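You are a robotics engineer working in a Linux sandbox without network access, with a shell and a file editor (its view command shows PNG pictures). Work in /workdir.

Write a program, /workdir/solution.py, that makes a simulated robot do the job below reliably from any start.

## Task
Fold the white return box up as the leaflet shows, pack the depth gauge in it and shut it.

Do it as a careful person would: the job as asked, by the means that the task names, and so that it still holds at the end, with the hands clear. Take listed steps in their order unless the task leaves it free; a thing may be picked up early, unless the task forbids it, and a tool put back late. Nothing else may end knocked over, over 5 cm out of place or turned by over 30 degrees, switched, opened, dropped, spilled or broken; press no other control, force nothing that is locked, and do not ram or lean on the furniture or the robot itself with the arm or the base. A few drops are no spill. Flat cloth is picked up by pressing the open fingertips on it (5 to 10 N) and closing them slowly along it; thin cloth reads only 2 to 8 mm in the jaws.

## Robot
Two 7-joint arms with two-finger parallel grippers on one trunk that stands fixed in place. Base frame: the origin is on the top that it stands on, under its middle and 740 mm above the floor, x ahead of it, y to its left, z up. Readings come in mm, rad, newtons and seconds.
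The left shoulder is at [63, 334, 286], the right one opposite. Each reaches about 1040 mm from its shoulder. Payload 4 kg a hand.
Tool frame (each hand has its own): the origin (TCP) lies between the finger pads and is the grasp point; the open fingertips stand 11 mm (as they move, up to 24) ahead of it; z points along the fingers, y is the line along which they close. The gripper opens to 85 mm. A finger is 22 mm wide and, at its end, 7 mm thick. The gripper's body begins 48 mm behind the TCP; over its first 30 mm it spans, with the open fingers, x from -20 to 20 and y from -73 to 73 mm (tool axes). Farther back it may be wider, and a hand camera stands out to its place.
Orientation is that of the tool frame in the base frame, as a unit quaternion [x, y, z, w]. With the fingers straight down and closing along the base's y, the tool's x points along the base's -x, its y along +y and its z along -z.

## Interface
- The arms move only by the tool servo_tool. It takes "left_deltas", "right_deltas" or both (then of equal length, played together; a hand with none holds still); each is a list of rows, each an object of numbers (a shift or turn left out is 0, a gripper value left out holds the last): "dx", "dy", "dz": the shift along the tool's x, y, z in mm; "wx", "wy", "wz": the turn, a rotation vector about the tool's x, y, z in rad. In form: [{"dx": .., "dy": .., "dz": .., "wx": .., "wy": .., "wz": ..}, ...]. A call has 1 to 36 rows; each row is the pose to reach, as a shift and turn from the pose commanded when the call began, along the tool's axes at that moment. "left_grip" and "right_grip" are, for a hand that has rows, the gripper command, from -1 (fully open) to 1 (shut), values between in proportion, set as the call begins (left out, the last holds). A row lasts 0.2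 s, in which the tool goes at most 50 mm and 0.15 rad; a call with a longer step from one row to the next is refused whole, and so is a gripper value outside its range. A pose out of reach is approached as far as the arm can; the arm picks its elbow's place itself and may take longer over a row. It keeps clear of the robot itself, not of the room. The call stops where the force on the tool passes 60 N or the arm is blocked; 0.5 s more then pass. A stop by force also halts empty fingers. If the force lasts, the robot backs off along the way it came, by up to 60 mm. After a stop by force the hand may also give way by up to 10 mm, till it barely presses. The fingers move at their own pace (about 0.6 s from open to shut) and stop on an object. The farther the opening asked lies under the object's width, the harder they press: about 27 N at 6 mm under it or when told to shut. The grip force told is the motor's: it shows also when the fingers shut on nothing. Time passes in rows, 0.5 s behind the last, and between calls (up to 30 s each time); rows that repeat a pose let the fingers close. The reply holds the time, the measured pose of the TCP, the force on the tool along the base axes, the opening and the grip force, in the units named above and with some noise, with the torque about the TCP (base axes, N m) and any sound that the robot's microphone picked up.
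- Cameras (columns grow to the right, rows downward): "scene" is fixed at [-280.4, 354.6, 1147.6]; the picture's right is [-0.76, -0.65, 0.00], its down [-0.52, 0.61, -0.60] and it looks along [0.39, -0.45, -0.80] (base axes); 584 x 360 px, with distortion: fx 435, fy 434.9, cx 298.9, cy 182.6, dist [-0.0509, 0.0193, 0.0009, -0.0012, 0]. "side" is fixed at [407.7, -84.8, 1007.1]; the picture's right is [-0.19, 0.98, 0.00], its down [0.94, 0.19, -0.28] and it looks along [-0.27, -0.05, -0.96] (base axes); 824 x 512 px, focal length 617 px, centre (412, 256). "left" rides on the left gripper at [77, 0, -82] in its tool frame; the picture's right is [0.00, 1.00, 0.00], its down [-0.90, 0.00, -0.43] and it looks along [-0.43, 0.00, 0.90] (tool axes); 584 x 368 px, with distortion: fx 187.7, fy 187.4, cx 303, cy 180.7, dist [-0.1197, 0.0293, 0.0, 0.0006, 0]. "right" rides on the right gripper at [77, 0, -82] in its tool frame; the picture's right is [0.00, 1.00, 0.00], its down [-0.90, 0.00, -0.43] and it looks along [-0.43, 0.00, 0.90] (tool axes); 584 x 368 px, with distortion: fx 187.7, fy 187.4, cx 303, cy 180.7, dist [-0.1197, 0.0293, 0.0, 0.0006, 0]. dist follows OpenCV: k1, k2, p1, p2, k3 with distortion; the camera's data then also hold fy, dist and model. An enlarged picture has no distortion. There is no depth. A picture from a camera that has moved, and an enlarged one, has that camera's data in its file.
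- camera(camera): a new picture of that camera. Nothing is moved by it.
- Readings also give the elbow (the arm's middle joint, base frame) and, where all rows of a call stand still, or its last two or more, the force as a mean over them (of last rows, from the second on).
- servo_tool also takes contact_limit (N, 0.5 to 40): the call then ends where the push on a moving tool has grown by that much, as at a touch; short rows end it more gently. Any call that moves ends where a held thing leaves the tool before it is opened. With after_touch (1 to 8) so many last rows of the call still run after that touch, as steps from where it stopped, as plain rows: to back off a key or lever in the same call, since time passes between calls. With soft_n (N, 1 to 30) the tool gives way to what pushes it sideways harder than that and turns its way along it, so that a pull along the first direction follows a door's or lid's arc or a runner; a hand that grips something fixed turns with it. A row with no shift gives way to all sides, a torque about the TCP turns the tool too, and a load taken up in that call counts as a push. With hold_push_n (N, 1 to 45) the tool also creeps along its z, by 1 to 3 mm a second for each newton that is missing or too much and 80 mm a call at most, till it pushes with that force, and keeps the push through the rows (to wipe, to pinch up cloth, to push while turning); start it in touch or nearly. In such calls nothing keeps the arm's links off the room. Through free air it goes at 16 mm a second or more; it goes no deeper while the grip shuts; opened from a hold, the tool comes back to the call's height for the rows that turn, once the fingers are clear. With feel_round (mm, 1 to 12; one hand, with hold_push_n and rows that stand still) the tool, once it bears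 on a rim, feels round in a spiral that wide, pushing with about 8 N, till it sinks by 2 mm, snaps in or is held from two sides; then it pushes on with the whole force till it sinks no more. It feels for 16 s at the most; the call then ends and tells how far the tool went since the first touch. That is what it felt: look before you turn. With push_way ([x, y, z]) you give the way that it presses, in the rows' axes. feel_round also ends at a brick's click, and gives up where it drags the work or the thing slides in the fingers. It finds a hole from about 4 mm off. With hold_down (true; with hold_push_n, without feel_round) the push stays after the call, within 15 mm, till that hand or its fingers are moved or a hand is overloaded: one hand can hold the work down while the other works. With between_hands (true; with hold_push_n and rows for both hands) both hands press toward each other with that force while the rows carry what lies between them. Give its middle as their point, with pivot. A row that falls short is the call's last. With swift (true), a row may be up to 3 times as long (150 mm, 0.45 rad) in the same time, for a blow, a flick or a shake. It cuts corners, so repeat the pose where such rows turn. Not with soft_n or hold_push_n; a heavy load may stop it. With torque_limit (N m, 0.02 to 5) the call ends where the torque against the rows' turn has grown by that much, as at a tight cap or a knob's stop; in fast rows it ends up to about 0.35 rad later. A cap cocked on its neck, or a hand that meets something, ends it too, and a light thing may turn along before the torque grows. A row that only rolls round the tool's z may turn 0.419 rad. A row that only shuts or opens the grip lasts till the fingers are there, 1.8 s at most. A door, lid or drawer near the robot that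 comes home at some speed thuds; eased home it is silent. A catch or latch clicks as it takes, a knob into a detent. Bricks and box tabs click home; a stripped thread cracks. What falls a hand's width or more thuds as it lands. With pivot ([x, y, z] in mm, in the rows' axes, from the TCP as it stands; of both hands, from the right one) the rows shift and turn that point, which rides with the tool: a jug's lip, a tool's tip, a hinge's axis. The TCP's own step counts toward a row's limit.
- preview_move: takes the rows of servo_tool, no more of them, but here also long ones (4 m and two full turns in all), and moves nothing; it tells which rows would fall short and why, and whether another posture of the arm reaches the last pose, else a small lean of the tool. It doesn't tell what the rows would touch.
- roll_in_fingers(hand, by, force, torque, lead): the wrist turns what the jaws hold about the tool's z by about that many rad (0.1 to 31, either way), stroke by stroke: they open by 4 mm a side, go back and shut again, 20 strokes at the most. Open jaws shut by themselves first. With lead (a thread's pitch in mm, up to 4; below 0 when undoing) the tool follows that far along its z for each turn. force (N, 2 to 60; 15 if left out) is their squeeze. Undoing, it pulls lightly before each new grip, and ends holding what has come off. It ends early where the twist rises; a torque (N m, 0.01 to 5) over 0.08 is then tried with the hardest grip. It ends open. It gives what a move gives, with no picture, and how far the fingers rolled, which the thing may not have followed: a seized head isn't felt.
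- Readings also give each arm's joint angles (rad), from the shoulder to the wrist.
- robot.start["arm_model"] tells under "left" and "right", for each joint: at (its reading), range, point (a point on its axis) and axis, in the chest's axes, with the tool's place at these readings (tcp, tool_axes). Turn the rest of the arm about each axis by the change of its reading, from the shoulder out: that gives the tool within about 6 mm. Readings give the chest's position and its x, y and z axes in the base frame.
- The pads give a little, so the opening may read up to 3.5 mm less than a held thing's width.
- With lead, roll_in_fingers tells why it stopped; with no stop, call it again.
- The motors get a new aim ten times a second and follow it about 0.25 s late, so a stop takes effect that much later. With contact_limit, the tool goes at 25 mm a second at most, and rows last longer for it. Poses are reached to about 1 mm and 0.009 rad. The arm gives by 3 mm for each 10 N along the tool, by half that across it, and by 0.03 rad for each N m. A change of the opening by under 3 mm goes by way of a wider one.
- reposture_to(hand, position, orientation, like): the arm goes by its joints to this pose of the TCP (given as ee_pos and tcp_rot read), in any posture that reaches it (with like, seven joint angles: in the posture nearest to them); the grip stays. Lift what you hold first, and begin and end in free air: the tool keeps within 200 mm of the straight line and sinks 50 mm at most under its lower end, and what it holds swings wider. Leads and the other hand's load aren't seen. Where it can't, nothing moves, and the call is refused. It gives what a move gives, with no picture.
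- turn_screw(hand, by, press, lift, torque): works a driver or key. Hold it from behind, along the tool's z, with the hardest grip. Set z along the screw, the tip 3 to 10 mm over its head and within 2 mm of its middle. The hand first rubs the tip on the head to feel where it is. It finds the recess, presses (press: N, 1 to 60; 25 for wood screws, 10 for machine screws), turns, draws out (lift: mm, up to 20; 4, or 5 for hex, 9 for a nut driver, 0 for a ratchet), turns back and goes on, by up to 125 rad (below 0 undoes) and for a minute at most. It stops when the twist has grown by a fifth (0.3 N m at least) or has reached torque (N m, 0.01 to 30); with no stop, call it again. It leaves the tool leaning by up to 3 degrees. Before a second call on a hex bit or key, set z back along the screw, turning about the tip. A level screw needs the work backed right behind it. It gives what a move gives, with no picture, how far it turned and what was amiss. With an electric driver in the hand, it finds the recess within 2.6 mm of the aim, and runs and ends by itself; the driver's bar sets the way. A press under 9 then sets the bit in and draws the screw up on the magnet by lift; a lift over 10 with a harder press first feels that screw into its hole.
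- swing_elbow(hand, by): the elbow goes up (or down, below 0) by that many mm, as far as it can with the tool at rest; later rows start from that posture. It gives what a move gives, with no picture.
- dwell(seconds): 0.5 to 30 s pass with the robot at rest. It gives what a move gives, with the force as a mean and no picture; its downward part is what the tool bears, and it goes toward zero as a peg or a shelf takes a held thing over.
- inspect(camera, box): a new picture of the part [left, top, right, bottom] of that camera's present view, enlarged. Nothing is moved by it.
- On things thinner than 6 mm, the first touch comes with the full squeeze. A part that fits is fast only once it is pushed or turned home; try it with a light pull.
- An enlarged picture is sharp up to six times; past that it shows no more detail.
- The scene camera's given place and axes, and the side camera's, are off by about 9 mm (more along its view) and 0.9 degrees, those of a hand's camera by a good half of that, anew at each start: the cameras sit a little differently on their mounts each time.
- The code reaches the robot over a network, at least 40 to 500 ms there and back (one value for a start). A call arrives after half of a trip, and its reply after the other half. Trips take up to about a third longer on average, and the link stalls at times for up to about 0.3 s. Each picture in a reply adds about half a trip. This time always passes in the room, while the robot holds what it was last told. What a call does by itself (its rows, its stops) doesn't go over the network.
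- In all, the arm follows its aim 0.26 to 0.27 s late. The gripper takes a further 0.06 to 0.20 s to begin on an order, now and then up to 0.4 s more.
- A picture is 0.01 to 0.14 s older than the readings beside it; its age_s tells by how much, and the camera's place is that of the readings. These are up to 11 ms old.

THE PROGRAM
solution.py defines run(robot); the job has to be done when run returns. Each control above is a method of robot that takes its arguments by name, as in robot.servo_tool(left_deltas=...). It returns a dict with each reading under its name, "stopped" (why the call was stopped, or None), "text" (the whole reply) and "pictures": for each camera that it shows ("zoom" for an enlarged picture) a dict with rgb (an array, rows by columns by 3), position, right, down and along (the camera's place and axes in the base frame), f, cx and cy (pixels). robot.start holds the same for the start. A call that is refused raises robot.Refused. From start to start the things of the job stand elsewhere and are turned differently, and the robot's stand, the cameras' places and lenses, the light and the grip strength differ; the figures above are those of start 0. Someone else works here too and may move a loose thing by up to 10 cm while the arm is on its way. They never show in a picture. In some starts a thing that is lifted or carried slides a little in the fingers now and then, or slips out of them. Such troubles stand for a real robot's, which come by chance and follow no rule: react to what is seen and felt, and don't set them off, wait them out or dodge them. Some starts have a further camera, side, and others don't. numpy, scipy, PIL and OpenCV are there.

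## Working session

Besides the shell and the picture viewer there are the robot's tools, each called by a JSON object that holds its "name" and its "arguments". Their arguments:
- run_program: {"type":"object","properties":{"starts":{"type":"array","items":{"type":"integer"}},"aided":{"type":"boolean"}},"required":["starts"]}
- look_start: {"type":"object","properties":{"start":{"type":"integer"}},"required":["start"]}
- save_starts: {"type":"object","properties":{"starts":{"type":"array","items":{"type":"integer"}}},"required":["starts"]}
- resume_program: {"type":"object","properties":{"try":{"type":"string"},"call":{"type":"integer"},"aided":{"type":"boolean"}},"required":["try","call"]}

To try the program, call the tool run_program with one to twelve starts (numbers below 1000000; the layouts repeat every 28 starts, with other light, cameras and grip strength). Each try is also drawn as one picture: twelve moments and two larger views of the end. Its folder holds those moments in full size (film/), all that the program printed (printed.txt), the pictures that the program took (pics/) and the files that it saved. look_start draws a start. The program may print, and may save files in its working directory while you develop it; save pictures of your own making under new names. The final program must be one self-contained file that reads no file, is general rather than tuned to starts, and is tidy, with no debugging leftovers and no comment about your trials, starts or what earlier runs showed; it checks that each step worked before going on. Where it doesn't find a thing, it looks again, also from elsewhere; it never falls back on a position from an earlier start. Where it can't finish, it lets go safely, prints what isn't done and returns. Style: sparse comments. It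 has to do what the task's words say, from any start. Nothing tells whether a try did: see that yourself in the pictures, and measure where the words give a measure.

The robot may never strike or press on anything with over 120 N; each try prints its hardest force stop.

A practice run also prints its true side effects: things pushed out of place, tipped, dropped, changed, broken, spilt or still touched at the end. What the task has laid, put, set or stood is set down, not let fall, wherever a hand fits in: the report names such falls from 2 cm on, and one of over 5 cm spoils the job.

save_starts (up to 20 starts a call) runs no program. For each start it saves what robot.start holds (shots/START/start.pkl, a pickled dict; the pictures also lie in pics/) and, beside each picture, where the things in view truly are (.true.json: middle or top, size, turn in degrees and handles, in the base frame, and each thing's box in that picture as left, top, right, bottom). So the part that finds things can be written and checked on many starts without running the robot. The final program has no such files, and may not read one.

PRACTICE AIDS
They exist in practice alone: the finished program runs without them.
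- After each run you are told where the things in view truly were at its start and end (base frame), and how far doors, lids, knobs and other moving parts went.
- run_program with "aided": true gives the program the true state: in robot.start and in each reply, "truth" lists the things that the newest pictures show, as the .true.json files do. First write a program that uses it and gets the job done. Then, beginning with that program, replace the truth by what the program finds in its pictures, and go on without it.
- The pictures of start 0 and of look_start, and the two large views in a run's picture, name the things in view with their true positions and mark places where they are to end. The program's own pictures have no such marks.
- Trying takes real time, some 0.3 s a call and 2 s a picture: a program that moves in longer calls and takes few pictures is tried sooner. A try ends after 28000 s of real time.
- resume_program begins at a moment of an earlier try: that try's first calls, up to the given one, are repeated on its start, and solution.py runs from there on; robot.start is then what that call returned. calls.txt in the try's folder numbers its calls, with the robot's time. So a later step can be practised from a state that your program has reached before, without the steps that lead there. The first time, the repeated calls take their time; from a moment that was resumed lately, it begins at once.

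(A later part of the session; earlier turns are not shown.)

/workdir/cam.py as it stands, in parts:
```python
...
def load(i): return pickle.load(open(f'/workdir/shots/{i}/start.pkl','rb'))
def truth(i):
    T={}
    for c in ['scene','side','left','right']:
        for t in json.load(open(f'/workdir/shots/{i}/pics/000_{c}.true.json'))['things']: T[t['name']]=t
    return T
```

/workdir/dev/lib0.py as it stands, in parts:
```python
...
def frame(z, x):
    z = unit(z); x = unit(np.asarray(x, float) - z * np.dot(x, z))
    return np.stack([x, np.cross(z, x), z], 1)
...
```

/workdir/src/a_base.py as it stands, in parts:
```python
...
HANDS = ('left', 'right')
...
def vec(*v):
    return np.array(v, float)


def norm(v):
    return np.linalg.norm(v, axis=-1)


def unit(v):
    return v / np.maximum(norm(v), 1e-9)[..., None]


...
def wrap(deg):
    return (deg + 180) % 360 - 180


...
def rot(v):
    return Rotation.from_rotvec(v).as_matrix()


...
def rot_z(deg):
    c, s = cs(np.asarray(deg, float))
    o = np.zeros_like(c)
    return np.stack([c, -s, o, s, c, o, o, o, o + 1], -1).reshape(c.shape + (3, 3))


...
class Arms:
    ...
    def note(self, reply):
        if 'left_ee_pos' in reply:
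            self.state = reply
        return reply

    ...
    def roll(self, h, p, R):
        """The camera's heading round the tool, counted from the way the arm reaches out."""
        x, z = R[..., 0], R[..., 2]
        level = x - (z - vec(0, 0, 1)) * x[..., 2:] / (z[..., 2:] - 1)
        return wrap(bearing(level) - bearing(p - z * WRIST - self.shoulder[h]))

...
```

View /workdir/v/a.png

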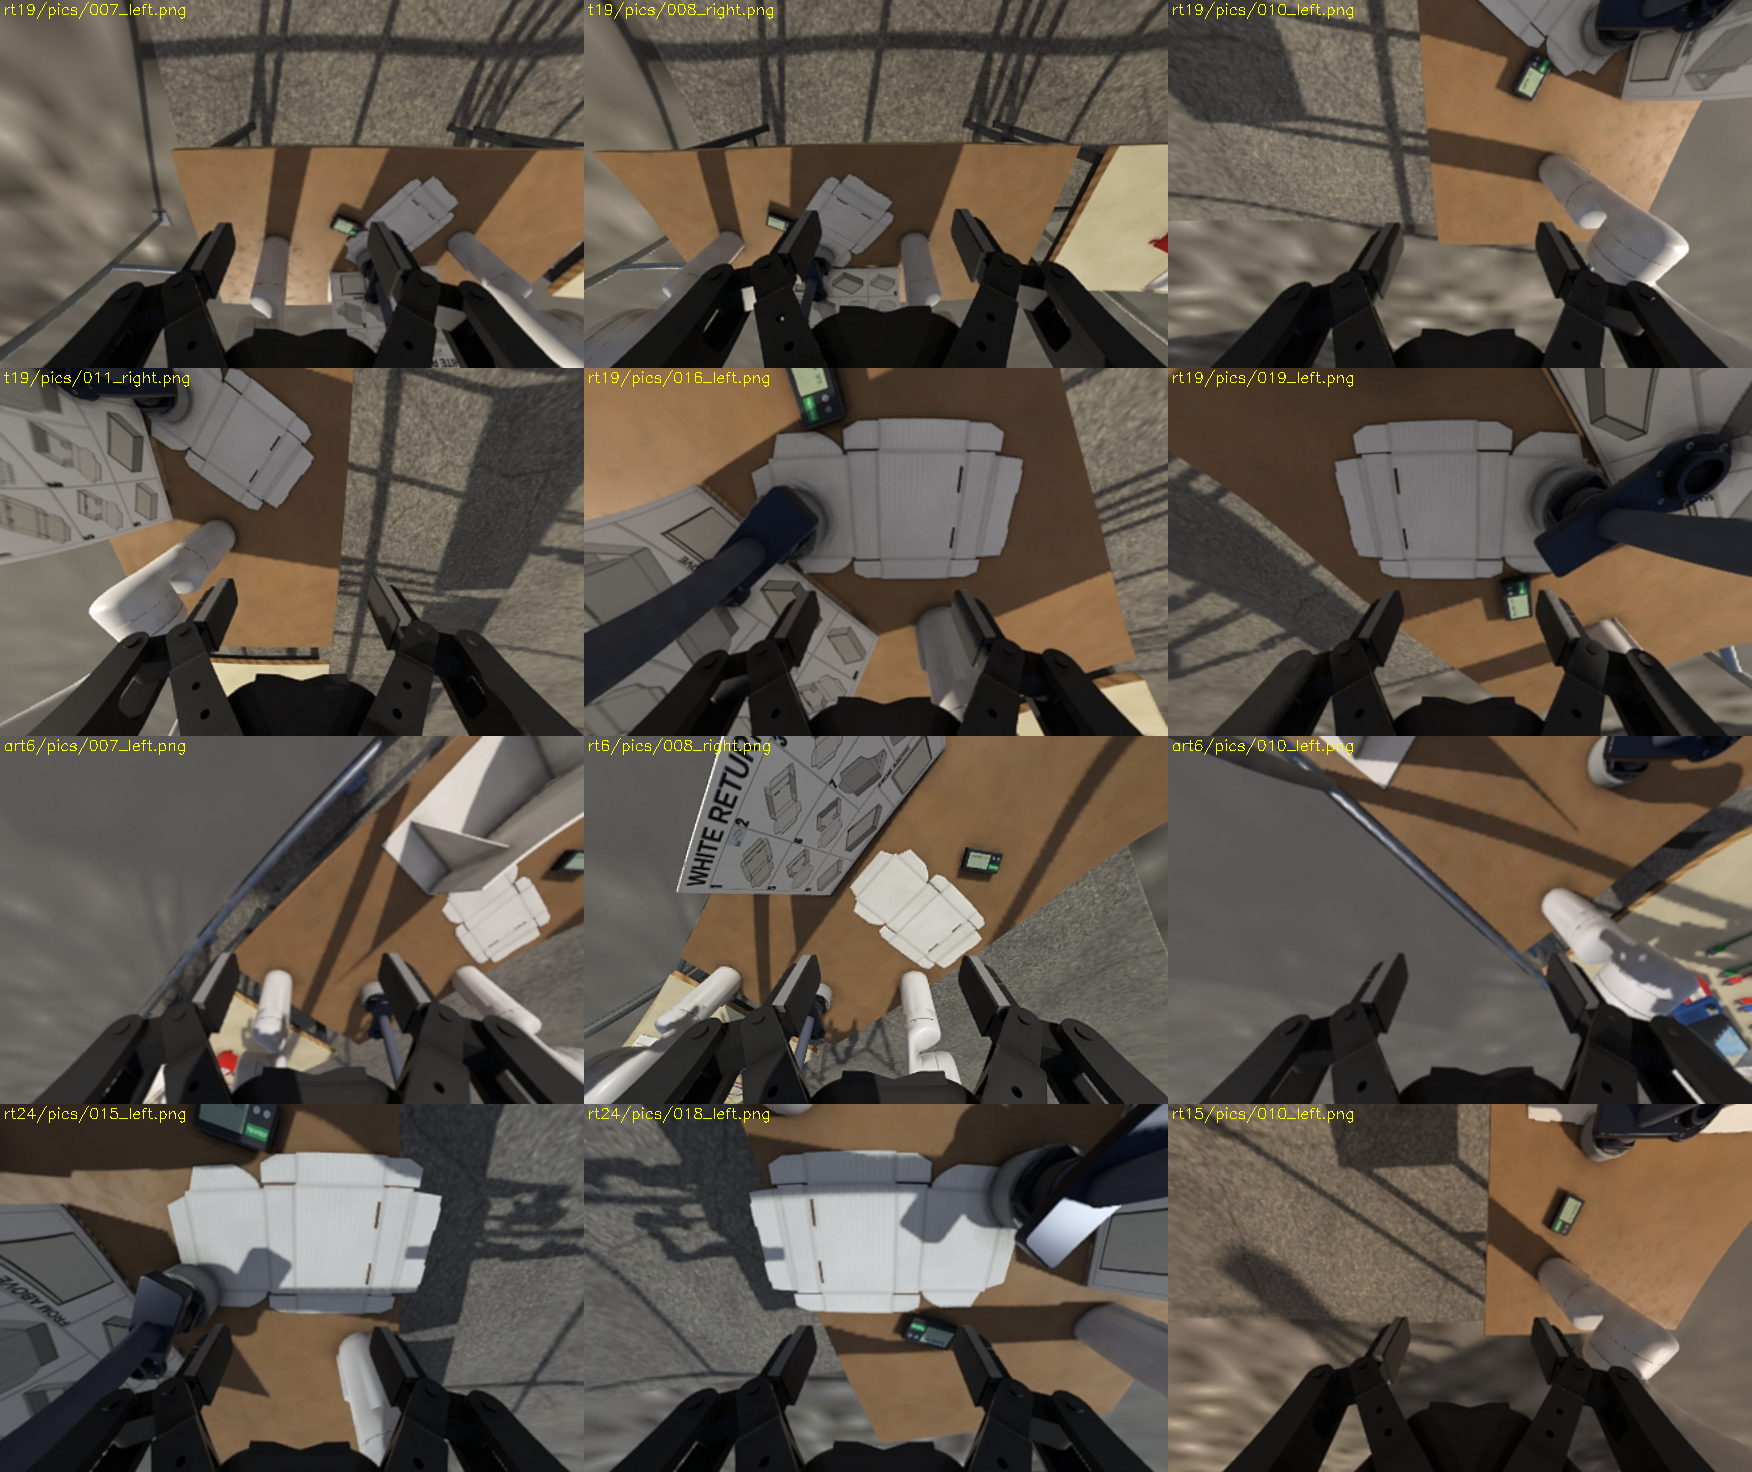

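```bash
cd /workdir; cat > pics.py <<'E'
import glob, json, cv2, numpy as np, os
def loadpic(f):
    d = json.load(open(f[:-4] + '.json')); d['rgb'] = cv2.imread(f)[..., ::-1].copy(); d['name'] = os.path.basename(f)[4:-4]; d['file'] = f
    return d
def runpics(run): return [loadpic(f) for f in sorted(glob.glob(f'/workdir/runs/{run}/pics/*.png'))]
E
python3 - <<'E'
import sys; sys.path.insert(0,'/workdir')
from pics import *; import cam
exec(open('/workdir/src/a_base.py').read())
# best zoomed flat view among old runs
best=[]
for f in glob.glob('/workdir/runs/00[3-6]*/pics/*.json'):
    d=json.load(open(f))
    if 'position' in d: best.append((norm(vec(*d['position'])-vec(250,-100,0))/d['f'],round(d['along'][2],2),f))
print(sorted(best)[:12])
E
```

```text
[(np.float64(0.2919517753299549), -0.63, '/workdir/runs/004_start8/pics/009_zoom.json'), (np.float64(0.42065698253944456), -0.79, '/workdir/runs/004_start8/pics/008_zoom.json'), (np.float64(0.4413102907310822), -0.52, '/workdir/runs/005_start27/pics/019_zoom.json'), (np.float64(0.4413102907310822), -0.52, '/workdir/runs/005_start27/pics/026_zoom.json'), (np.float64(0.4487228497973282), -0.52, '/workdir/runs/006_start27/pics/025_zoom.json'), (np.float64(0.5415389859473587), -0.69, '/workdir/runs/003_start7/pics/008_zoom.json'), (np.float64(0.6202321068876163), -0.55, '/workdir/runs/003_start6/pics/002_zoom.json'), (np.float64(0.6225215427953609), -0.55, '/workdir/runs/003_start6/pics/003_zoom.json'), (np.float64(0.7354819666295556), -0.63, '/workdir/runs/004_start8/pics/010_zoom.json'), (np.float64(0.7524398031083834), -0.55, '/workdir/runs/003_start6/pics/004_zoom.json'), (np.float64(0.9038281885825407), -0.69, '/workdir/runs/003_start7/pics/007_zoom.json'), (np.float64(0.9623278559899275), -0.73, '/workdir/runs/003_start7/pics/002_zoom.json')]
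```

```bash
cd /workdir; python3 - <<'E'
import sys; sys.path.insert(0,'/workdir')
from pics import *; import cam
out=[]
for s in [0,2,6,7,8,14,15,16,19,20,22,24]:
    P=[p for p in runpics(f'048_start{s}') if p['name'] in('left','right') and '000_' not in p['file']]
    row=[]
    for p in P[:2]:
        L=np.log(cv2.GaussianBlur(p['rgb'].astype('f4'),(0,0),1.0)+4); u=L[...,0]-L[...,2]; v=L[...,1]-(L[...,0]+L[...,2])/2
        m=p['rgb'].max(2)>45
        h,e=np.histogram(u[m],np.arange(-.4,1.4,.1))
        print(s,p['name'][0],' '.join('%2d'%round(100*x/m.sum()) for x in h),'v',np.round(np.percentile(v[u>.65],[5,50,95]),2))
        row.append(cv2.resize(cv2.applyColorMap(np.clip((u+.3)/1.5*255,0,255).astype('u1'),cv2.COLORMAP_TURBO),None,fx=.6,fy=.6))
    out.append(np.hstack(row))
print('    ',' '.join('%2d'%round(x*10) for x in e))
cv2.imwrite('v/a.png',np.vstack([np.hstack(out[k:k+2]) for k in range(0,12,2)]))
E
```

```text
0 l  0  0  0  2 38 29  4  1  2 10 13  0  0  0  0  0  0 v [0.04 0.05 0.07]
0 r  0  0  0  0 23 25 24  2  3  9 10  3  0  0  0  0  0 v [0.04 0.06 0.09]
2 l  0  0  0  1  5 37 26  1  1  4 19  6  0  0  0  0  0 v [0.05 0.07 0.08]
2 r  0  0  0  0  3 19 49  2  9 10  7  2  0  0  0  0  0 v [0.04 0.06 0.07]
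6 l  0  0  1  2 63 13  2  1  2  4 11  0  0  0  0  0  0 v [0.03 0.04 0.05]
6 r  0  0  0  5 46 17  1  1  3 11 16  0  0  0  0  0  0 v [0.05 0.06 0.07]
7 l  0  0  0  1  6 61  8  1  1  2 12  8  0  0  0  0  0 v [0.03 0.06 0.07]
7 r  0  0  0  6 37 26  1  1  4 17  8  0  0  0  0  0  0 v [-0.46  0.09  0.1 ]
8 l  0  1  2 29 22 10  1  5  7 21  1  0  0  0  0  0  0 v [0.1  0.11 0.13]
8 r  0  0  2 10 31 19  1  1  5 14 16  0  0  0  0  0  0 v [0.03 0.04 0.08]
14 l  0  0  1  1 17 61  3  1  1  2 14  0  0  0  0  0  0 v [0.06 0.08 0.09]
14 r  0  0  0  3 41 26  1  1  1 10 17  0  0  0  0  0  0 v [0.07 0.08 0.09]
15 l  0  0  0  0  0 41 31 14  1  1  4  8  1  0  0  0  0 v [0.01 0.05 0.07]
15 r  0  0  0  4 43 34  7  2  3  4  3  0  0  0  0  0  0 v [-0.55  0.08  0.12]
16 l  0  0  0 29 35  8  1  1  6 12  8  0  0  0  0  0  0 v [0.09 0.11 0.12]
16 r  0  0  0  0 10 61  7  1  1  2  4 13  0  0  0  0  0 v [0.07 0.08 0.1 ]
19 l  0  0  0  0 11 42 24  2  2  9 10  0  0  0  0  0  0 v [0.04 0.05 0.07]
19 r  0  0  0  1  9 35 30  2  1  9 12  1  0  0  0  0  0 v [0.05 0.06 0.08]
20 l  0  0  0 32 34  1  1  1 14 16  1  0  0  0  0  0  0 v [-0.6  -0.54 -0.36]
20 r  0  0  0  1 36 40  3  1  1  9  8  0  0  0  0  0  0 v [0.02 0.03 0.04]
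22 l  0  0  0  0 40 31 10  1  1  6  9  1  0  0  0  0  0 v [0.03 0.04 0.06]
22 r  0  0  0  0  8 46 25  6  2  5  5  2  0  0  0  0  0 v [-0.48  0.04  0.07]Traceback (most recent call last):
  File "<stdin>", line 11, in <module>
    return _quantile_unchecked(
        a, q, axis, out, overwrite_input, method, keepdims, weights)
    return _ureduce(a,
                    func=_quantile_ureduce_func,
    ...<5 lines>...
                    overwrite_input=overwrite_input,
                    method=method)
    r = func(a, **kwargs)
    result = _quantile(arr,
                       quantiles=q,
    ...<2 lines>...
                       out=out,
                       weights=wgt)
    slices_having_nans = np.isnan(arr[-1, ...])
                                  ~~~^^^^^^^^^
IndexError: index -1 is out of bounds for axis 0 with size 0
```

View /workdir/v/a.png

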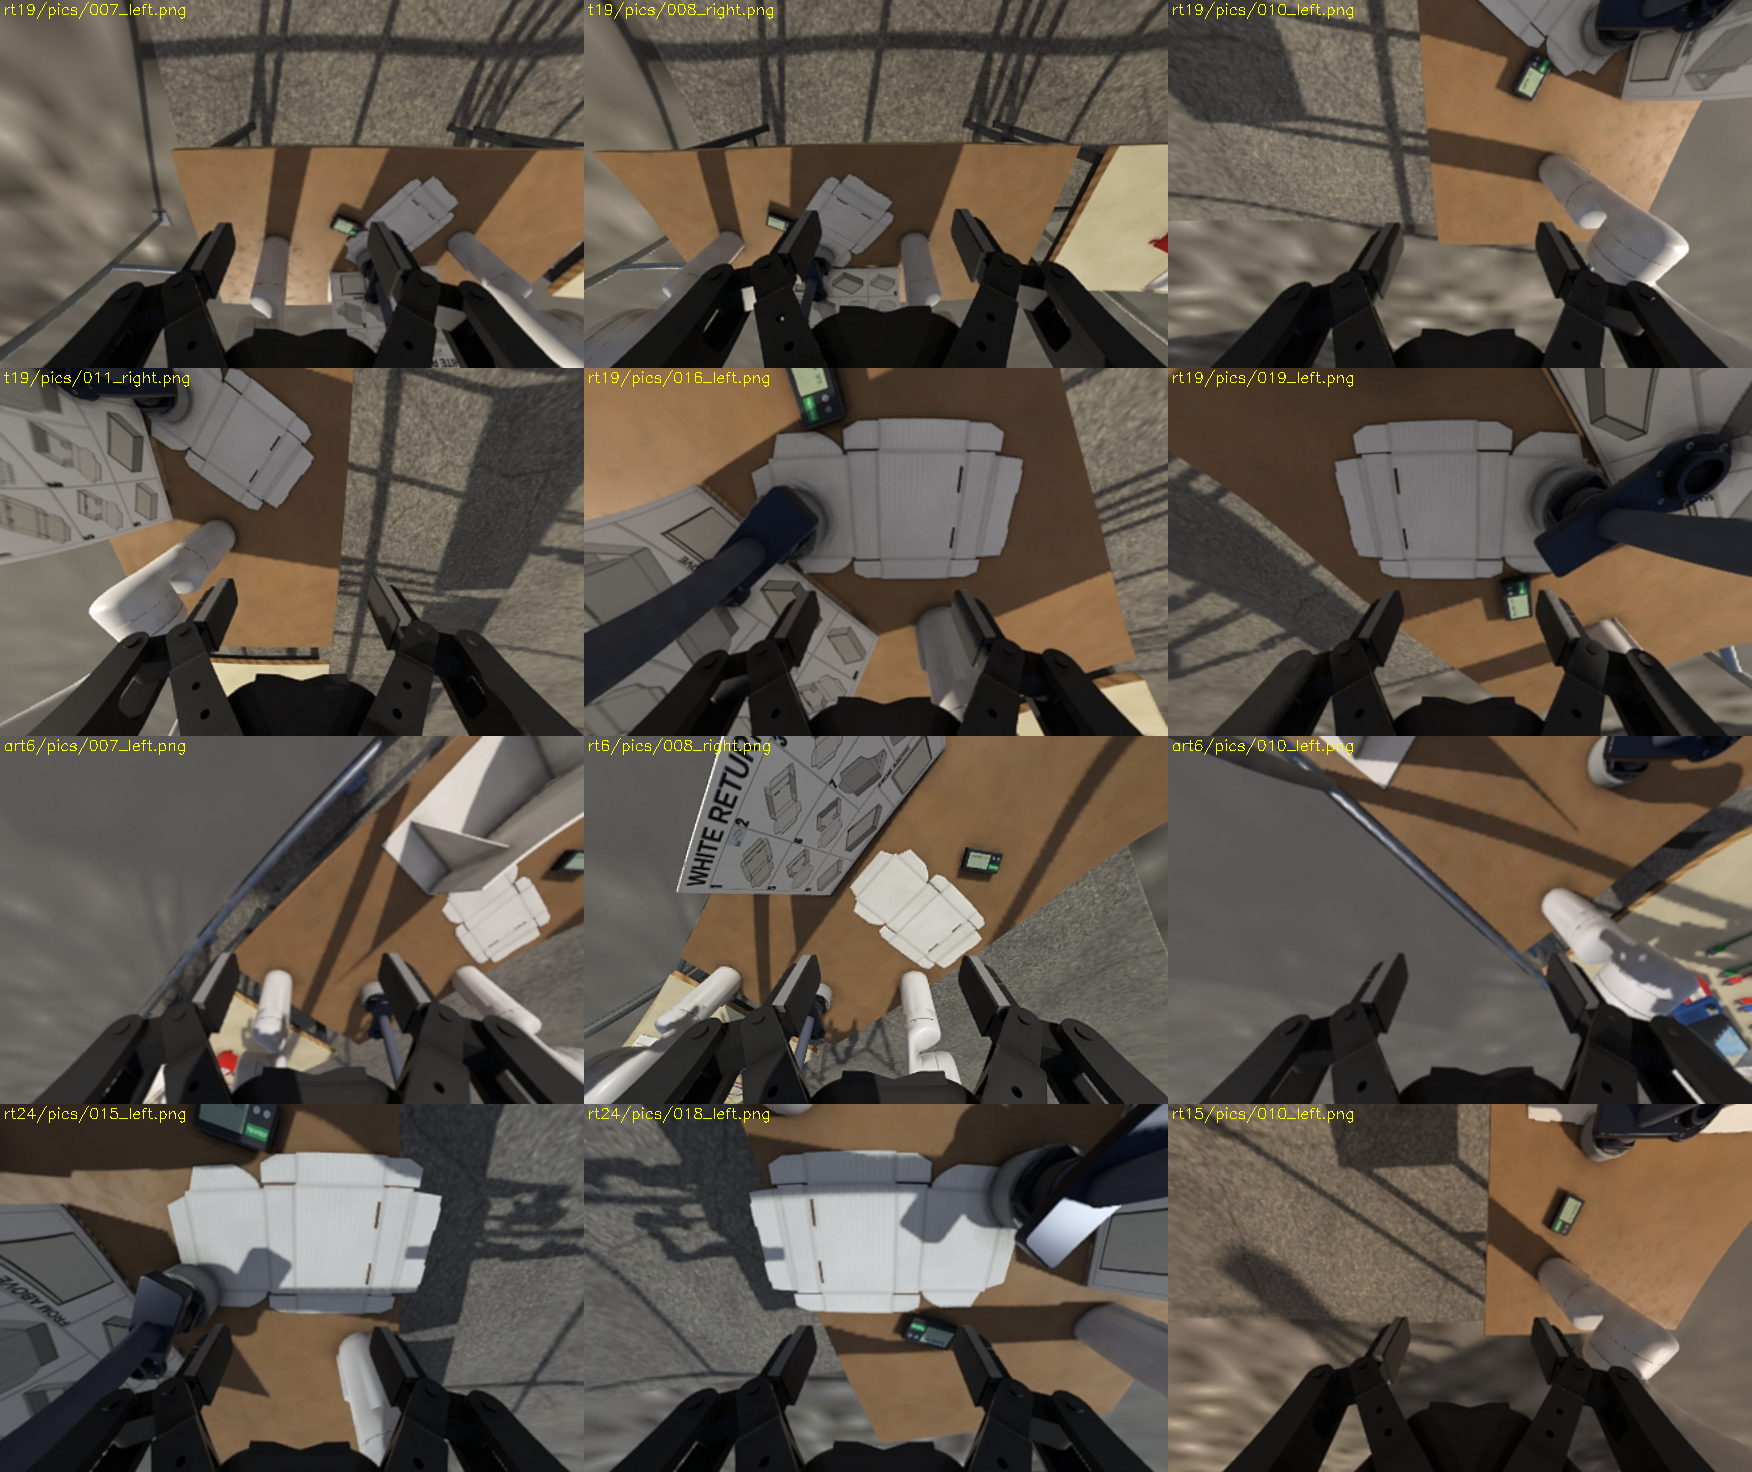

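```bash
cd /workdir; cat > src/b_card.py <<'E'


# ---------------------------------------------------------------- the card

CARD = 3.0
HALF_X, HALF_Y, WALL = 81.5, 61.5, 39.0
EAR_Y, TOP_Y, INNER_Y, INNER_END = 58.2, 100.5, 107.4, 143.0
LID_Y, FLAP_Y, WING_X, WING = 101.0, 213.7, 77.2, 30.5
BACK = LID_Y - HALF_Y
SIDES = {-1: 'left', 1: 'right'}


def panels():
    """name: (parent, outline when flat); the first edge of an outline is its hinge."""
    def across(*half):
        return [(-half[0][0], half[0][1]), *half, *[(-x, y) for x, y in half[:0:-1]]]

    table = {
        'floor': (None, across((HALF_X, -HALF_Y), (HALF_X, HALF_Y))),
        'front': ('floor', across((HALF_X, -HALF_Y), (HALF_X, -TOP_Y))),
        'top': ('front', across((79.5, -TOP_Y), (79.5, -INNER_Y))),
        'inner': ('top', across((79.5, -INNER_Y), (79.5, -INNER_END))),
        'back': ('floor', across((HALF_X, HALF_Y), (HALF_X, LID_Y))),
        'lid': ('back', across((WING_X, LID_Y), (WING_X, FLAP_Y))),
        'flap': ('lid', across((75, FLAP_Y), (75, 228), (64, 244.5))),
    }
    right = {
        'side': ('floor', [(HALF_X, -EAR_Y), (HALF_X, EAR_Y), (120.5, EAR_Y), (120.5, -EAR_Y)]),
        'front ear': ('side', [(84, -EAR_Y), (119, -EAR_Y), (119, -95), (110, -106), (84, -106)]),
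        'back ear': ('side', [(84, EAR_Y), (119, EAR_Y), (119, 92), (110, 103), (84, 103)]),
        'wing': ('lid', [(WING_X, 103), (WING_X, 208), (107.7, 196), (107.7, 146), (103, 127), (92, 112)]),
    }
    for sx, side in SIDES.items():
        for name, (parent, outline) in right.items():
            table[f'{side} {name}'] = (f'{side} side' if parent == 'side' else parent, [(sx * x, y) for x, y in outline])
    return {name: (parent, vec(*outline)) for name, (parent, outline) in table.items()}


class Card:
    """The blank as hinged slabs, with points along their rims to match with pictures."""

    def __init__(self):
        self.panels = panels()
        self.names = list(self.panels)
        self.slabs, self.axes, rim = [], [], []
        for i, (name, (parent, outline)) in enumerate(self.panels.items()):
            ends = np.roll(outline, -1, 0)
            ways = unit(ends - outline)
            out = ways[:, ::-1] * vec(1, -1)
            out *= np.sign(np.sum(out * (outline - outline.mean(0)), 1))[:, None]
            hinges = [o[:2] for n, (p, o) in self.panels.items() if p == name or (n == name and parent)]
            folded = [any(abs((h - a) @ o).max() < 0.1 for h in hinges) for a, o in zip(outline, out)]
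            self.slabs.append((np.r_[np.c_[out, np.zeros(len(out))], [(0, 0, 1), (0, 0, -1)]],
                               np.r_[np.sum(out * outline, 1), CARD, 0], np.r_[folded, 1, 1]))
            self.axes.append(np.cross(vec(*-out[0], 0), vec(0, 0, 1)))
            for a, b, way in zip(outline, ends, ways):
                count = int(norm(b - a) / 6)
                rim += [(i, *(a + (b - a) * (k + .5) / count), z, *way, 0) for k in range(count) for z in (0, CARD)]
        rim = vec(*rim)
        self.owner, self.rim, self.ways = rim[:, 0].astype(int), rim[:, 1:4], rim[:, 4:]

    def frames(self, place, folds):
        """Each panel's turn and shift from the flat blank to the base frame."""
        done = {None: (rot_z(place[2]), vec(*place[:2], 0))}
        for (name, (parent, outline)), axis in zip(self.panels.items(), self.axes):
            R, t = done[parent]
            Q, hinge = rot(axis * np.radians(folds.get(name, 0))), vec(*outline[0], CARD / 2)
            done[name] = R @ Q, t + R @ (hinge - Q @ hinge)
        return np.array([done[n][0] for n in self.names]), np.array([done[n][1] for n in self.names])

    def rim_points(self, frames, pick):
        R, t = (f[self.owner[pick]] for f in frames)
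        return np.einsum('nij,nj->ni', R, self.rim[pick]) + t, np.einsum('nij,nj->ni', R, self.ways[pick])

    def corners(self, folds):
        return np.concatenate([np.c_[o, np.full(len(o), CARD / 2)] @ R.T + t
                               for (_, o), R, t in zip(self.panels.values(), *self.frames(vec(0, 0, 0), folds))])

    def cast(self, frames, eye, targets):
        """Along rays from the eye: the share of the way to the first panel, and whether it is white there."""
        rays = (targets - eye).reshape(-1, 3)
        depth, white = np.full(len(rays), np.inf), np.zeros(len(rays))
        for (normals, offsets, colour), R, t in zip(self.slabs, *frames):
            normals = normals @ R.T
            rate = rays @ normals.T
            reach = (offsets + normals @ (t - eye)) / np.where(rate == 0, 1e-9, rate)
            entries = np.where(rate < 0, reach, -np.inf)
            entry = entries.max(1)
            hit = (entry < np.where(rate >= 0, reach, np.inf).min(1)) & (entry > 0) & (entry < depth)
            depth[hit], white[hit] = entry[hit], colour[entries[hit].argmax(1)]
        return depth.reshape(targets.shape[:-1]), white.reshape(targets.shape[:-1])
E
cat > src/c_eyes.py <<'E'


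# ---------------------------------------------------------------- seeing

class View:
    """One picture of a hand's camera, in colour measures that shadows hardly change."""

    def __init__(self, picture, hand, eyes):
        self.picture, self.hand, self.eyes = picture, hand, eyes
        self.axes = vec(picture['right'], picture['down'], picture['along'])
        rgb = picture['rgb'].astype('f4')
        soft = cv2.GaussianBlur(rgb, (0, 0), 0.8)
        logs = np.log(soft + 3)
        hue = logs[..., 0] - logs[..., 2]
        if hand not in eyes.brown:
            lit = hue[soft.max(2) > 45]
            eyes.brown[hand] = np.median(lit[lit > np.percentile(lit, 96) - 0.12])
        brown = eyes.brown[hand]
        self.hue = hue - brown
        self.light = soft.mean(2)
        self.green = logs[..., 1] - (logs[..., 0] + logs[..., 2]) / 2
        self.pale = (rgb[..., 1] + rgb[..., 2]) / 2 - rgb[..., 0] * (np.exp(-brown) + np.exp(0.06 - brown / 2)) / 2
        self.wood = np.clip((self.hue + 0.3) / 0.1, 0, 1) * (abs(self.green - 0.06) < 0.16)
        self.white = np.clip((-0.28 - self.hue) / 0.1, 0, 1) * np.clip((self.light - 40) / 25, 0, 1)

    def eye(self):
        return vec(*self.picture['position']) + self.eyes.mount[self.hand][:3] @ self.axes

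    def project(self, points, mount=None):
        c, m = self.picture, self.eyes.mount[self.hand] if mount is None else mount
        q = ((points - vec(*c['position'])) @ self.axes.T - m[:3]) @ rot(np.radians(m[3:]))
        z = np.maximum(q[..., 2], 1e-3)
        x, y = q[..., 0] / z, q[..., 1] / z
        r2 = np.minimum(x * x + y * y, 6)
        k1, k2, p1, p2, k3 = c.get('dist') or [0] * 5
        k = 1 + k1 * r2 + k2 * r2 ** 2 + k3 * r2 ** 3
        uv = np.stack([c['f'] * (x * k + 2 * p1 * x * y + p2 * (r2 + 2 * x * x)) + c['cx'],
                       c.get('fy', c['f']) * (y * k + 2 * p2 * x * y + p1 * (r2 + 2 * y * y)) + c['cy']], -1)
        return np.where((r2 < 6)[..., None], uv, -1e3)

    def read(self, layer, uv):
        uv = (uv - 0.5).astype('f4')
        return cv2.remap(layer.astype('f4', copy=False), uv[..., 0], uv[..., 1], cv2.INTER_LINEAR)

    def plan(self, layer, grid):
        return self.read(layer, self.project(grid))


def ground(centre, half, cell, z=0.0):
    x, y = (centre[k] + np.arange(-half[k], half[k] + 1e-6, cell) for k in (0, 1))
    return np.stack(np.broadcast_arrays(x[:, None], y[None, :], z), -1)


def best_match(layers, patterns, grid, turns):
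    """Slide and turn the patterns over the layers; gives (score, x, y, turn) of the best fit."""
    best, mid = (-np.inf,), (len(patterns[0]) - 1) // 2
    layers = [cv2.copyMakeBorder(a.astype('f4'), mid, mid, mid, mid, cv2.BORDER_CONSTANT) for a in layers]
    for turn in turns:
        M = cv2.getRotationMatrix2D((mid, mid), float(turn), 1)
        score = sum(cv2.matchTemplate(a, cv2.warpAffine(p.astype('f4'), M, p.shape), cv2.TM_CCORR)
                    for a, p in zip(layers, patterns))
        at = np.unravel_index(score.argmax(), score.shape)
        best = max(best, (float(score[at]), *grid[at][:2], float(turn)))
    return best


def rim_pattern(mask, width):
    """Weights that sum to one just inside the mask, and to minus one just outside."""
    inside = mask & (ndimage.distance_transform_edt(mask) <= width)
    outside = ~mask & (ndimage.distance_transform_edt(~mask) <= width)
    return inside / max(inside.sum(), 1) - outside / max(outside.sum(), 1)


class Eyes:
    PROFILE = np.arange(-4, 4.1, 0.5)

    def __init__(self, arms):
        self.arms, self.card, self.brown = arms, Card(), {}
        self.mount = {h: np.zeros(6) for h in HANDS}
        self.certainty = np.diag(np.tile(vec(4, 4, 5, .5, .5, .5), 2) ** -2)

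    def look(self, h):
        return View(self.arms.note(self.arms.robot.camera(camera=h))['pictures'][h], h, self)

    def search(self, views, place, folds, half, turns, cell=4):
        """The box's rough place, within half of the given one; gives its score too."""
        frames = self.card.frames(place, folds)
        patch, grid = ground(place, (280, 280), cell), ground(place, (half + 280, half + 280), cell)
        layers = [v.plan(v.white - v.wood, grid) / 2 / len(views) for v in views]
        patterns = [rim_pattern(np.isfinite(self.card.cast(frames, v.eye(), patch)[0]), 14 / cell) for v in views]
        if not any(folds.values()):
            layers, patterns = [np.clip(sum(layers) * len(views), -.5, .5)], patterns[:1]
        score, x, y, turn = best_match(layers, patterns, grid, turns)
        return vec(x, y, wrap(place[2] + turn)), score

    def match_rim(self, view, frames, span):
        """For the rim points in view: their indices, pixels, normals, and the shift to the edge seen there."""
        card, eye = self.card, view.eye()
        points, ways = card.rim_points(frames, slice(None))
        across = unit(np.cross(ways, points - eye))
        uv = view.project(points)
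        normal = unit(view.project(points + ways * .5) - uv)[:, ::-1] * vec(1, -1)
        rate = np.sum((view.project(points + across * .1) - uv) * normal, 1) * 10
        size = vec(*view.pale.shape[::-1])
        pick = np.flatnonzero(((uv > 8) & (uv < size - 8)).all(1) & (abs(rate) > 0.1))
        fan = lambda pixels: points[pick, None] + (across[pick] / rate[pick, None])[:, None] * pixels[:, None]
        depth, white = card.cast(frames, eye, fan(vec(-.2, .2)))
        pick = pick[(white[:, 0] != white[:, 1]) & (depth.min(1) > 0.985)]
        if not len(pick):
            return pick, uv[pick], normal[pick], np.zeros(0), np.zeros(0, bool)
        fine = card.cast(frames, eye, fan(np.arange(-6.125, 6.2, .25)))[1]
        model = ndimage.gaussian_filter1d((fine[:, 1:] + fine[:, :-1]) / 2, 3.2, axis=1)[:, 8:-8:2]
        model -= model.mean(1, keepdims=True)
        power = np.maximum(np.sum(model ** 2, 1), 1e-6)[:, None]
        lines = uv[pick, None] + normal[pick, None] * np.arange(-4 - span, 4.1 + span, .5)[:, None]
        pale, hue = (np.lib.stride_tricks.sliding_window_view(view.read(a, lines), 17, 1) for a in (view.pale, view.hue))
        gain = np.einsum('nsk,nk->ns', pale, model) / power
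        likeness = gain * np.sqrt(power / (17 * pale.var(2) + 17 * 2 ** 2))
        likeness[(np.einsum('nsk,nk->ns', hue, model) / power > -0.22) | (gain < 10)] = 0
        rows, k = np.arange(len(pick)), np.clip(likeness.argmax(1), 1, likeness.shape[1] - 2)
        a, b, c = (likeness[rows, k + d] for d in (-1, 0, 1))
        shift = (k + np.clip((a - c) / np.minimum(2 * (a - 2 * b + c), -1e-6), -.5, .5)) / 2 - span
        return pick, uv[pick], normal[pick], shift, (b > 0.85) & (b >= a) & (b >= c) & (np.minimum(a, c) > 0)

    def refine(self, views, place, folds, loose=None, learn=False):
        """Fit the box's place, the loose hinges {name: spread} and the cameras' mounts to the edges seen."""
        loose, card, before = loose or {}, self.card, dict(self.mount)
        x0 = np.r_[self.mount['left'], self.mount['right'], place, [folds.get(n, 0) for n in loose]]
        prior = np.diag(np.r_[np.zeros(12), vec(30, 30, 10, *loose.values()) ** -2])
        prior[:12, :12] = self.certainty
        frames_of = lambda x: card.frames(x[12:15], {**folds, **dict(zip(loose, x[15:]))})
        mount_of = lambda x, v: x[:6] if v.hand == 'left' else x[6:12]
        x = x0.copy()
        for span in (8, 5, 3, 2, 2):
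            self.mount = {'left': x[:6], 'right': x[6:12]}
            found = [self.match_rim(v, frames_of(x), span) for v in views]
            trials = [x] + list(x + 0.01 * np.eye(len(x)))
            frames = [frames_of(y) if k == 0 or k > 12 else None for k, y in enumerate(trials)]
            J, r = [], []
            for v, (pick, _, normal, shift, good) in zip(views, found):
                along = np.array([np.sum(v.project(card.rim_points(f or frames[0], pick[good])[0], mount_of(y, v)) * normal[good], 1)
                                  for y, f in zip(trials, frames)])
                J.append((along[1:] - along[0]).T / 0.01)
                r.append(shift[good])
            J, r, dx = np.concatenate(J), np.concatenate(r), np.zeros(len(x))
            for width in span * vec(1, .6, .4, .25):
                w = 1 / (1 + ((r - J @ dx) / width) ** 2) ** 2
                information = J.T * w @ J + prior
                dx = np.linalg.solve(information, J.T * w @ r + prior @ (x0 - x))
            x = x + dx
        close = np.sum(abs(r - J @ dx) < 1)
        fit = Fit(x[12:15], {**folds, **dict(zip(loose, x[15:]))}, close / max(1, sum(len(f[0]) for f in found)), close,
                  np.sqrt(np.diag(np.linalg.inv(information)))[12:])
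        self.mount = before
        if learn and fit.share > 0.3:
            self.mount = {'left': x[:6], 'right': x[6:12]}
            self.certainty = np.linalg.inv(np.linalg.inv(information)[:12, :12])
        return fit


class Fit:
    def __init__(self, place, folds, share, count, spread):
        self.place, self.folds, self.share, self.count, self.spread = place, folds, share, count, spread
E
cat > dv.py <<'E'
import sys, time; sys.path.insert(0,'/workdir')
from pics import *; import cam
for f in sorted(glob.glob('/workdir/src/[a-e]_*.py')): exec(compile(open(f).read(), f, 'exec'))
np.set_printoptions(precision=2, suppress=True, linewidth=200)
def overlay(E, v, place, folds, k=2):
    im = cv2.resize(v.picture['rgb'], None, fx=k, fy=k, interpolation=cv2.INTER_CUBIC)
    pick, uv, n, s, good = E.match_rim(v, E.card.frames(place, folds), 2)
    for p, g, d in zip(uv, good, s): cv2.circle(im, tuple((p * k * 4 - 2).round().astype(int)), 4, (0, 255, 0) if g and abs(d) < 1 else (255, 200, 0) if g else (255, 0, 0), -1, cv2.LINE_AA, 2)
    return im
def views_of(run, E, skip0=True): return [View(p, p['name'], E) for p in runpics(run) if p['name'] in HANDS and not (skip0 and '/000_' in p['file'])]
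E
cat > t1.py <<'E'
exec(open('/workdir/dv.py').read())
for s in [0,2,6,7,8,14,15,16,19,20,22,24]:
    E=Eyes(None); V=views_of(f'048_start{s}',E); T=cam.truth(s)['white return box']; tr=vec(*T['centre'][:2],T['yaw'])
    t=time.time(); p,sc=E.search(V[:4],vec(350,0,0),{},450,np.arange(0,360,5),cell=6); t1=time.time()
    f=E.refine(V,p,{},learn=True); e=f.place-tr; e[2]=wrap(e[2])
    print(s,len(V),'%.2f'%sc,(p-tr).round(),e,'%.2f'%f.share,f.count,f.spread,E.mount['left'],E.mount['right'],'%.1f %.1f'%(t1-t,time.time()-t1))
    if s==24:
        G=ground((0,50),(130,205),1/4,3); G=G@rot_z(f.place[2]).T+vec(*f.place[:2],0)
        im=np.mean([np.dstack([v.plan(v.picture['rgb'][...,c],G) for c in range(3)]) for v in V[4:5]],0).astype('u1').copy()
        for n,(pa,o) in E.card.panels.items(): cv2.polylines(im,[((o+vec(130,155))[:,::-1]*4).round().astype('i4')],True,(255,0,0),1)
        cv2.imwrite('v/a.png',im[...,::-1])
E
python3 t1.py
```

```text
0 5 0.55 [ 2. -2. -2.] [ 1.9   0.9  -0.37] 0.50 655 [0.42 0.64 0.12] [ 0.13 -0.56 -4.46  0.05  0.24  0.05] [-7.56 -2.07  9.65 -0.1   0.03  0.07] 0.5 2.4
2 4 0.59 [11. -8. -2.] [ 2.91 -2.79 -0.24] 0.49 504 [0.68 1.   0.15] [ 3.53  1.43 -0.45 -0.08  0.42 -0.3 ] [ -1.29   2.79 -15.07  -0.06  -0.32   0.1 ] 0.5 1.9
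6 4 0.60 [-1. -3.  2.] [ 0.5  -0.82  0.08] 0.65 660 [0.44 0.61 0.32] [ 0.69  0.64  3.81  0.05 -0.73  0.11] [-0.86  1.17  6.37  0.09  0.07 -0.09] 0.5 1.8
7 4 0.59 [ 0.  5. -2.] [ 0.16 -1.93 -0.51] 0.55 526 [0.54 1.16 0.36] [ 2.87 -1.03 -2.35  0.6   0.52  0.16] [-0.66  2.68  4.29  0.16 -0.04 -0.23] 0.5 1.8
8 6 0.54 [-2. -2. -2.] [ 0.48 -0.1   0.45] 0.54 889 [0.19 0.25 0.11] [ 3.27  0.18  8.29 -0.4   0.49  0.14] [-1.45 -0.84 -7.96  0.34  0.34  0.86] 0.5 3.0
14 4 0.50 [-1.  2.  1.] [ 1.13 -0.26 -0.12] 0.53 497 [0.83 0.81 0.42] [ 1.21 -0.52  1.59  0.08 -0.1  -0.12] [ 4.57  0.93 -2.01 -0.06  0.24 -0.12] 0.5 1.7
15 4 0.52 [  -1.    2. -357.] [-0.69  1.46  0.46] 0.46 398 [0.87 1.28 0.25] [ -2.71  -0.33 -10.03   0.24  -0.23   0.13] [ 2.08  0.57 -0.11 -0.01 -0.35  0.37] 0.5 1.7
16 4 0.63 [-4. -1.  1.] [-0.94 -0.55 -0.67] 0.57 480 [0.78 0.45 0.41] [-2.08 -0.89  4.74 -0.19 -0.2   0.09] [-2.14  0.12 -2.04 -0.14 -0.33 -0.07] 0.5 1.7
19 6 0.55 [ 1. -4. -2.] [ 1.9  -0.27 -0.21] 0.45 732 [0.26 0.21 0.09] [ 1.62 -3.5   1.05  0.07  0.01  0.31] [-0.6   2.55 -3.02 -0.3   0.04  0.51] 0.5 3.2
20 6 0.63 [2. 8. 2.] [-0.97  0.97 -0.06] 0.58 924 [0.19 0.24 0.15] [-0.08 -2.68  3.4  -0.04  0.24  0.11] [ 0.28 -4.49  0.03  0.4   0.04 -0.03] 0.5 3.1
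22 4 0.54 [ 7.  3. -3.] [2.2  1.61 0.34] 0.53 496 [0.68 1.23 0.23] [ 1.32 -0.75 -4.95  0.23 -0.22  0.32] [ 5.87  1.99 -7.52  0.39 -0.45 -0.42] 0.5 1.8
24 6 0.45 [ 0. -2.  2.] [-0.13  1.34  0.  ] 0.40 621 [0.24 0.25 0.09] [-0.61 -2.03  6.05 -0.29  0.24 -0.16] [ 1.84 -0.13  3.22  0.19  0.   -0.34] 0.5 3.0
```

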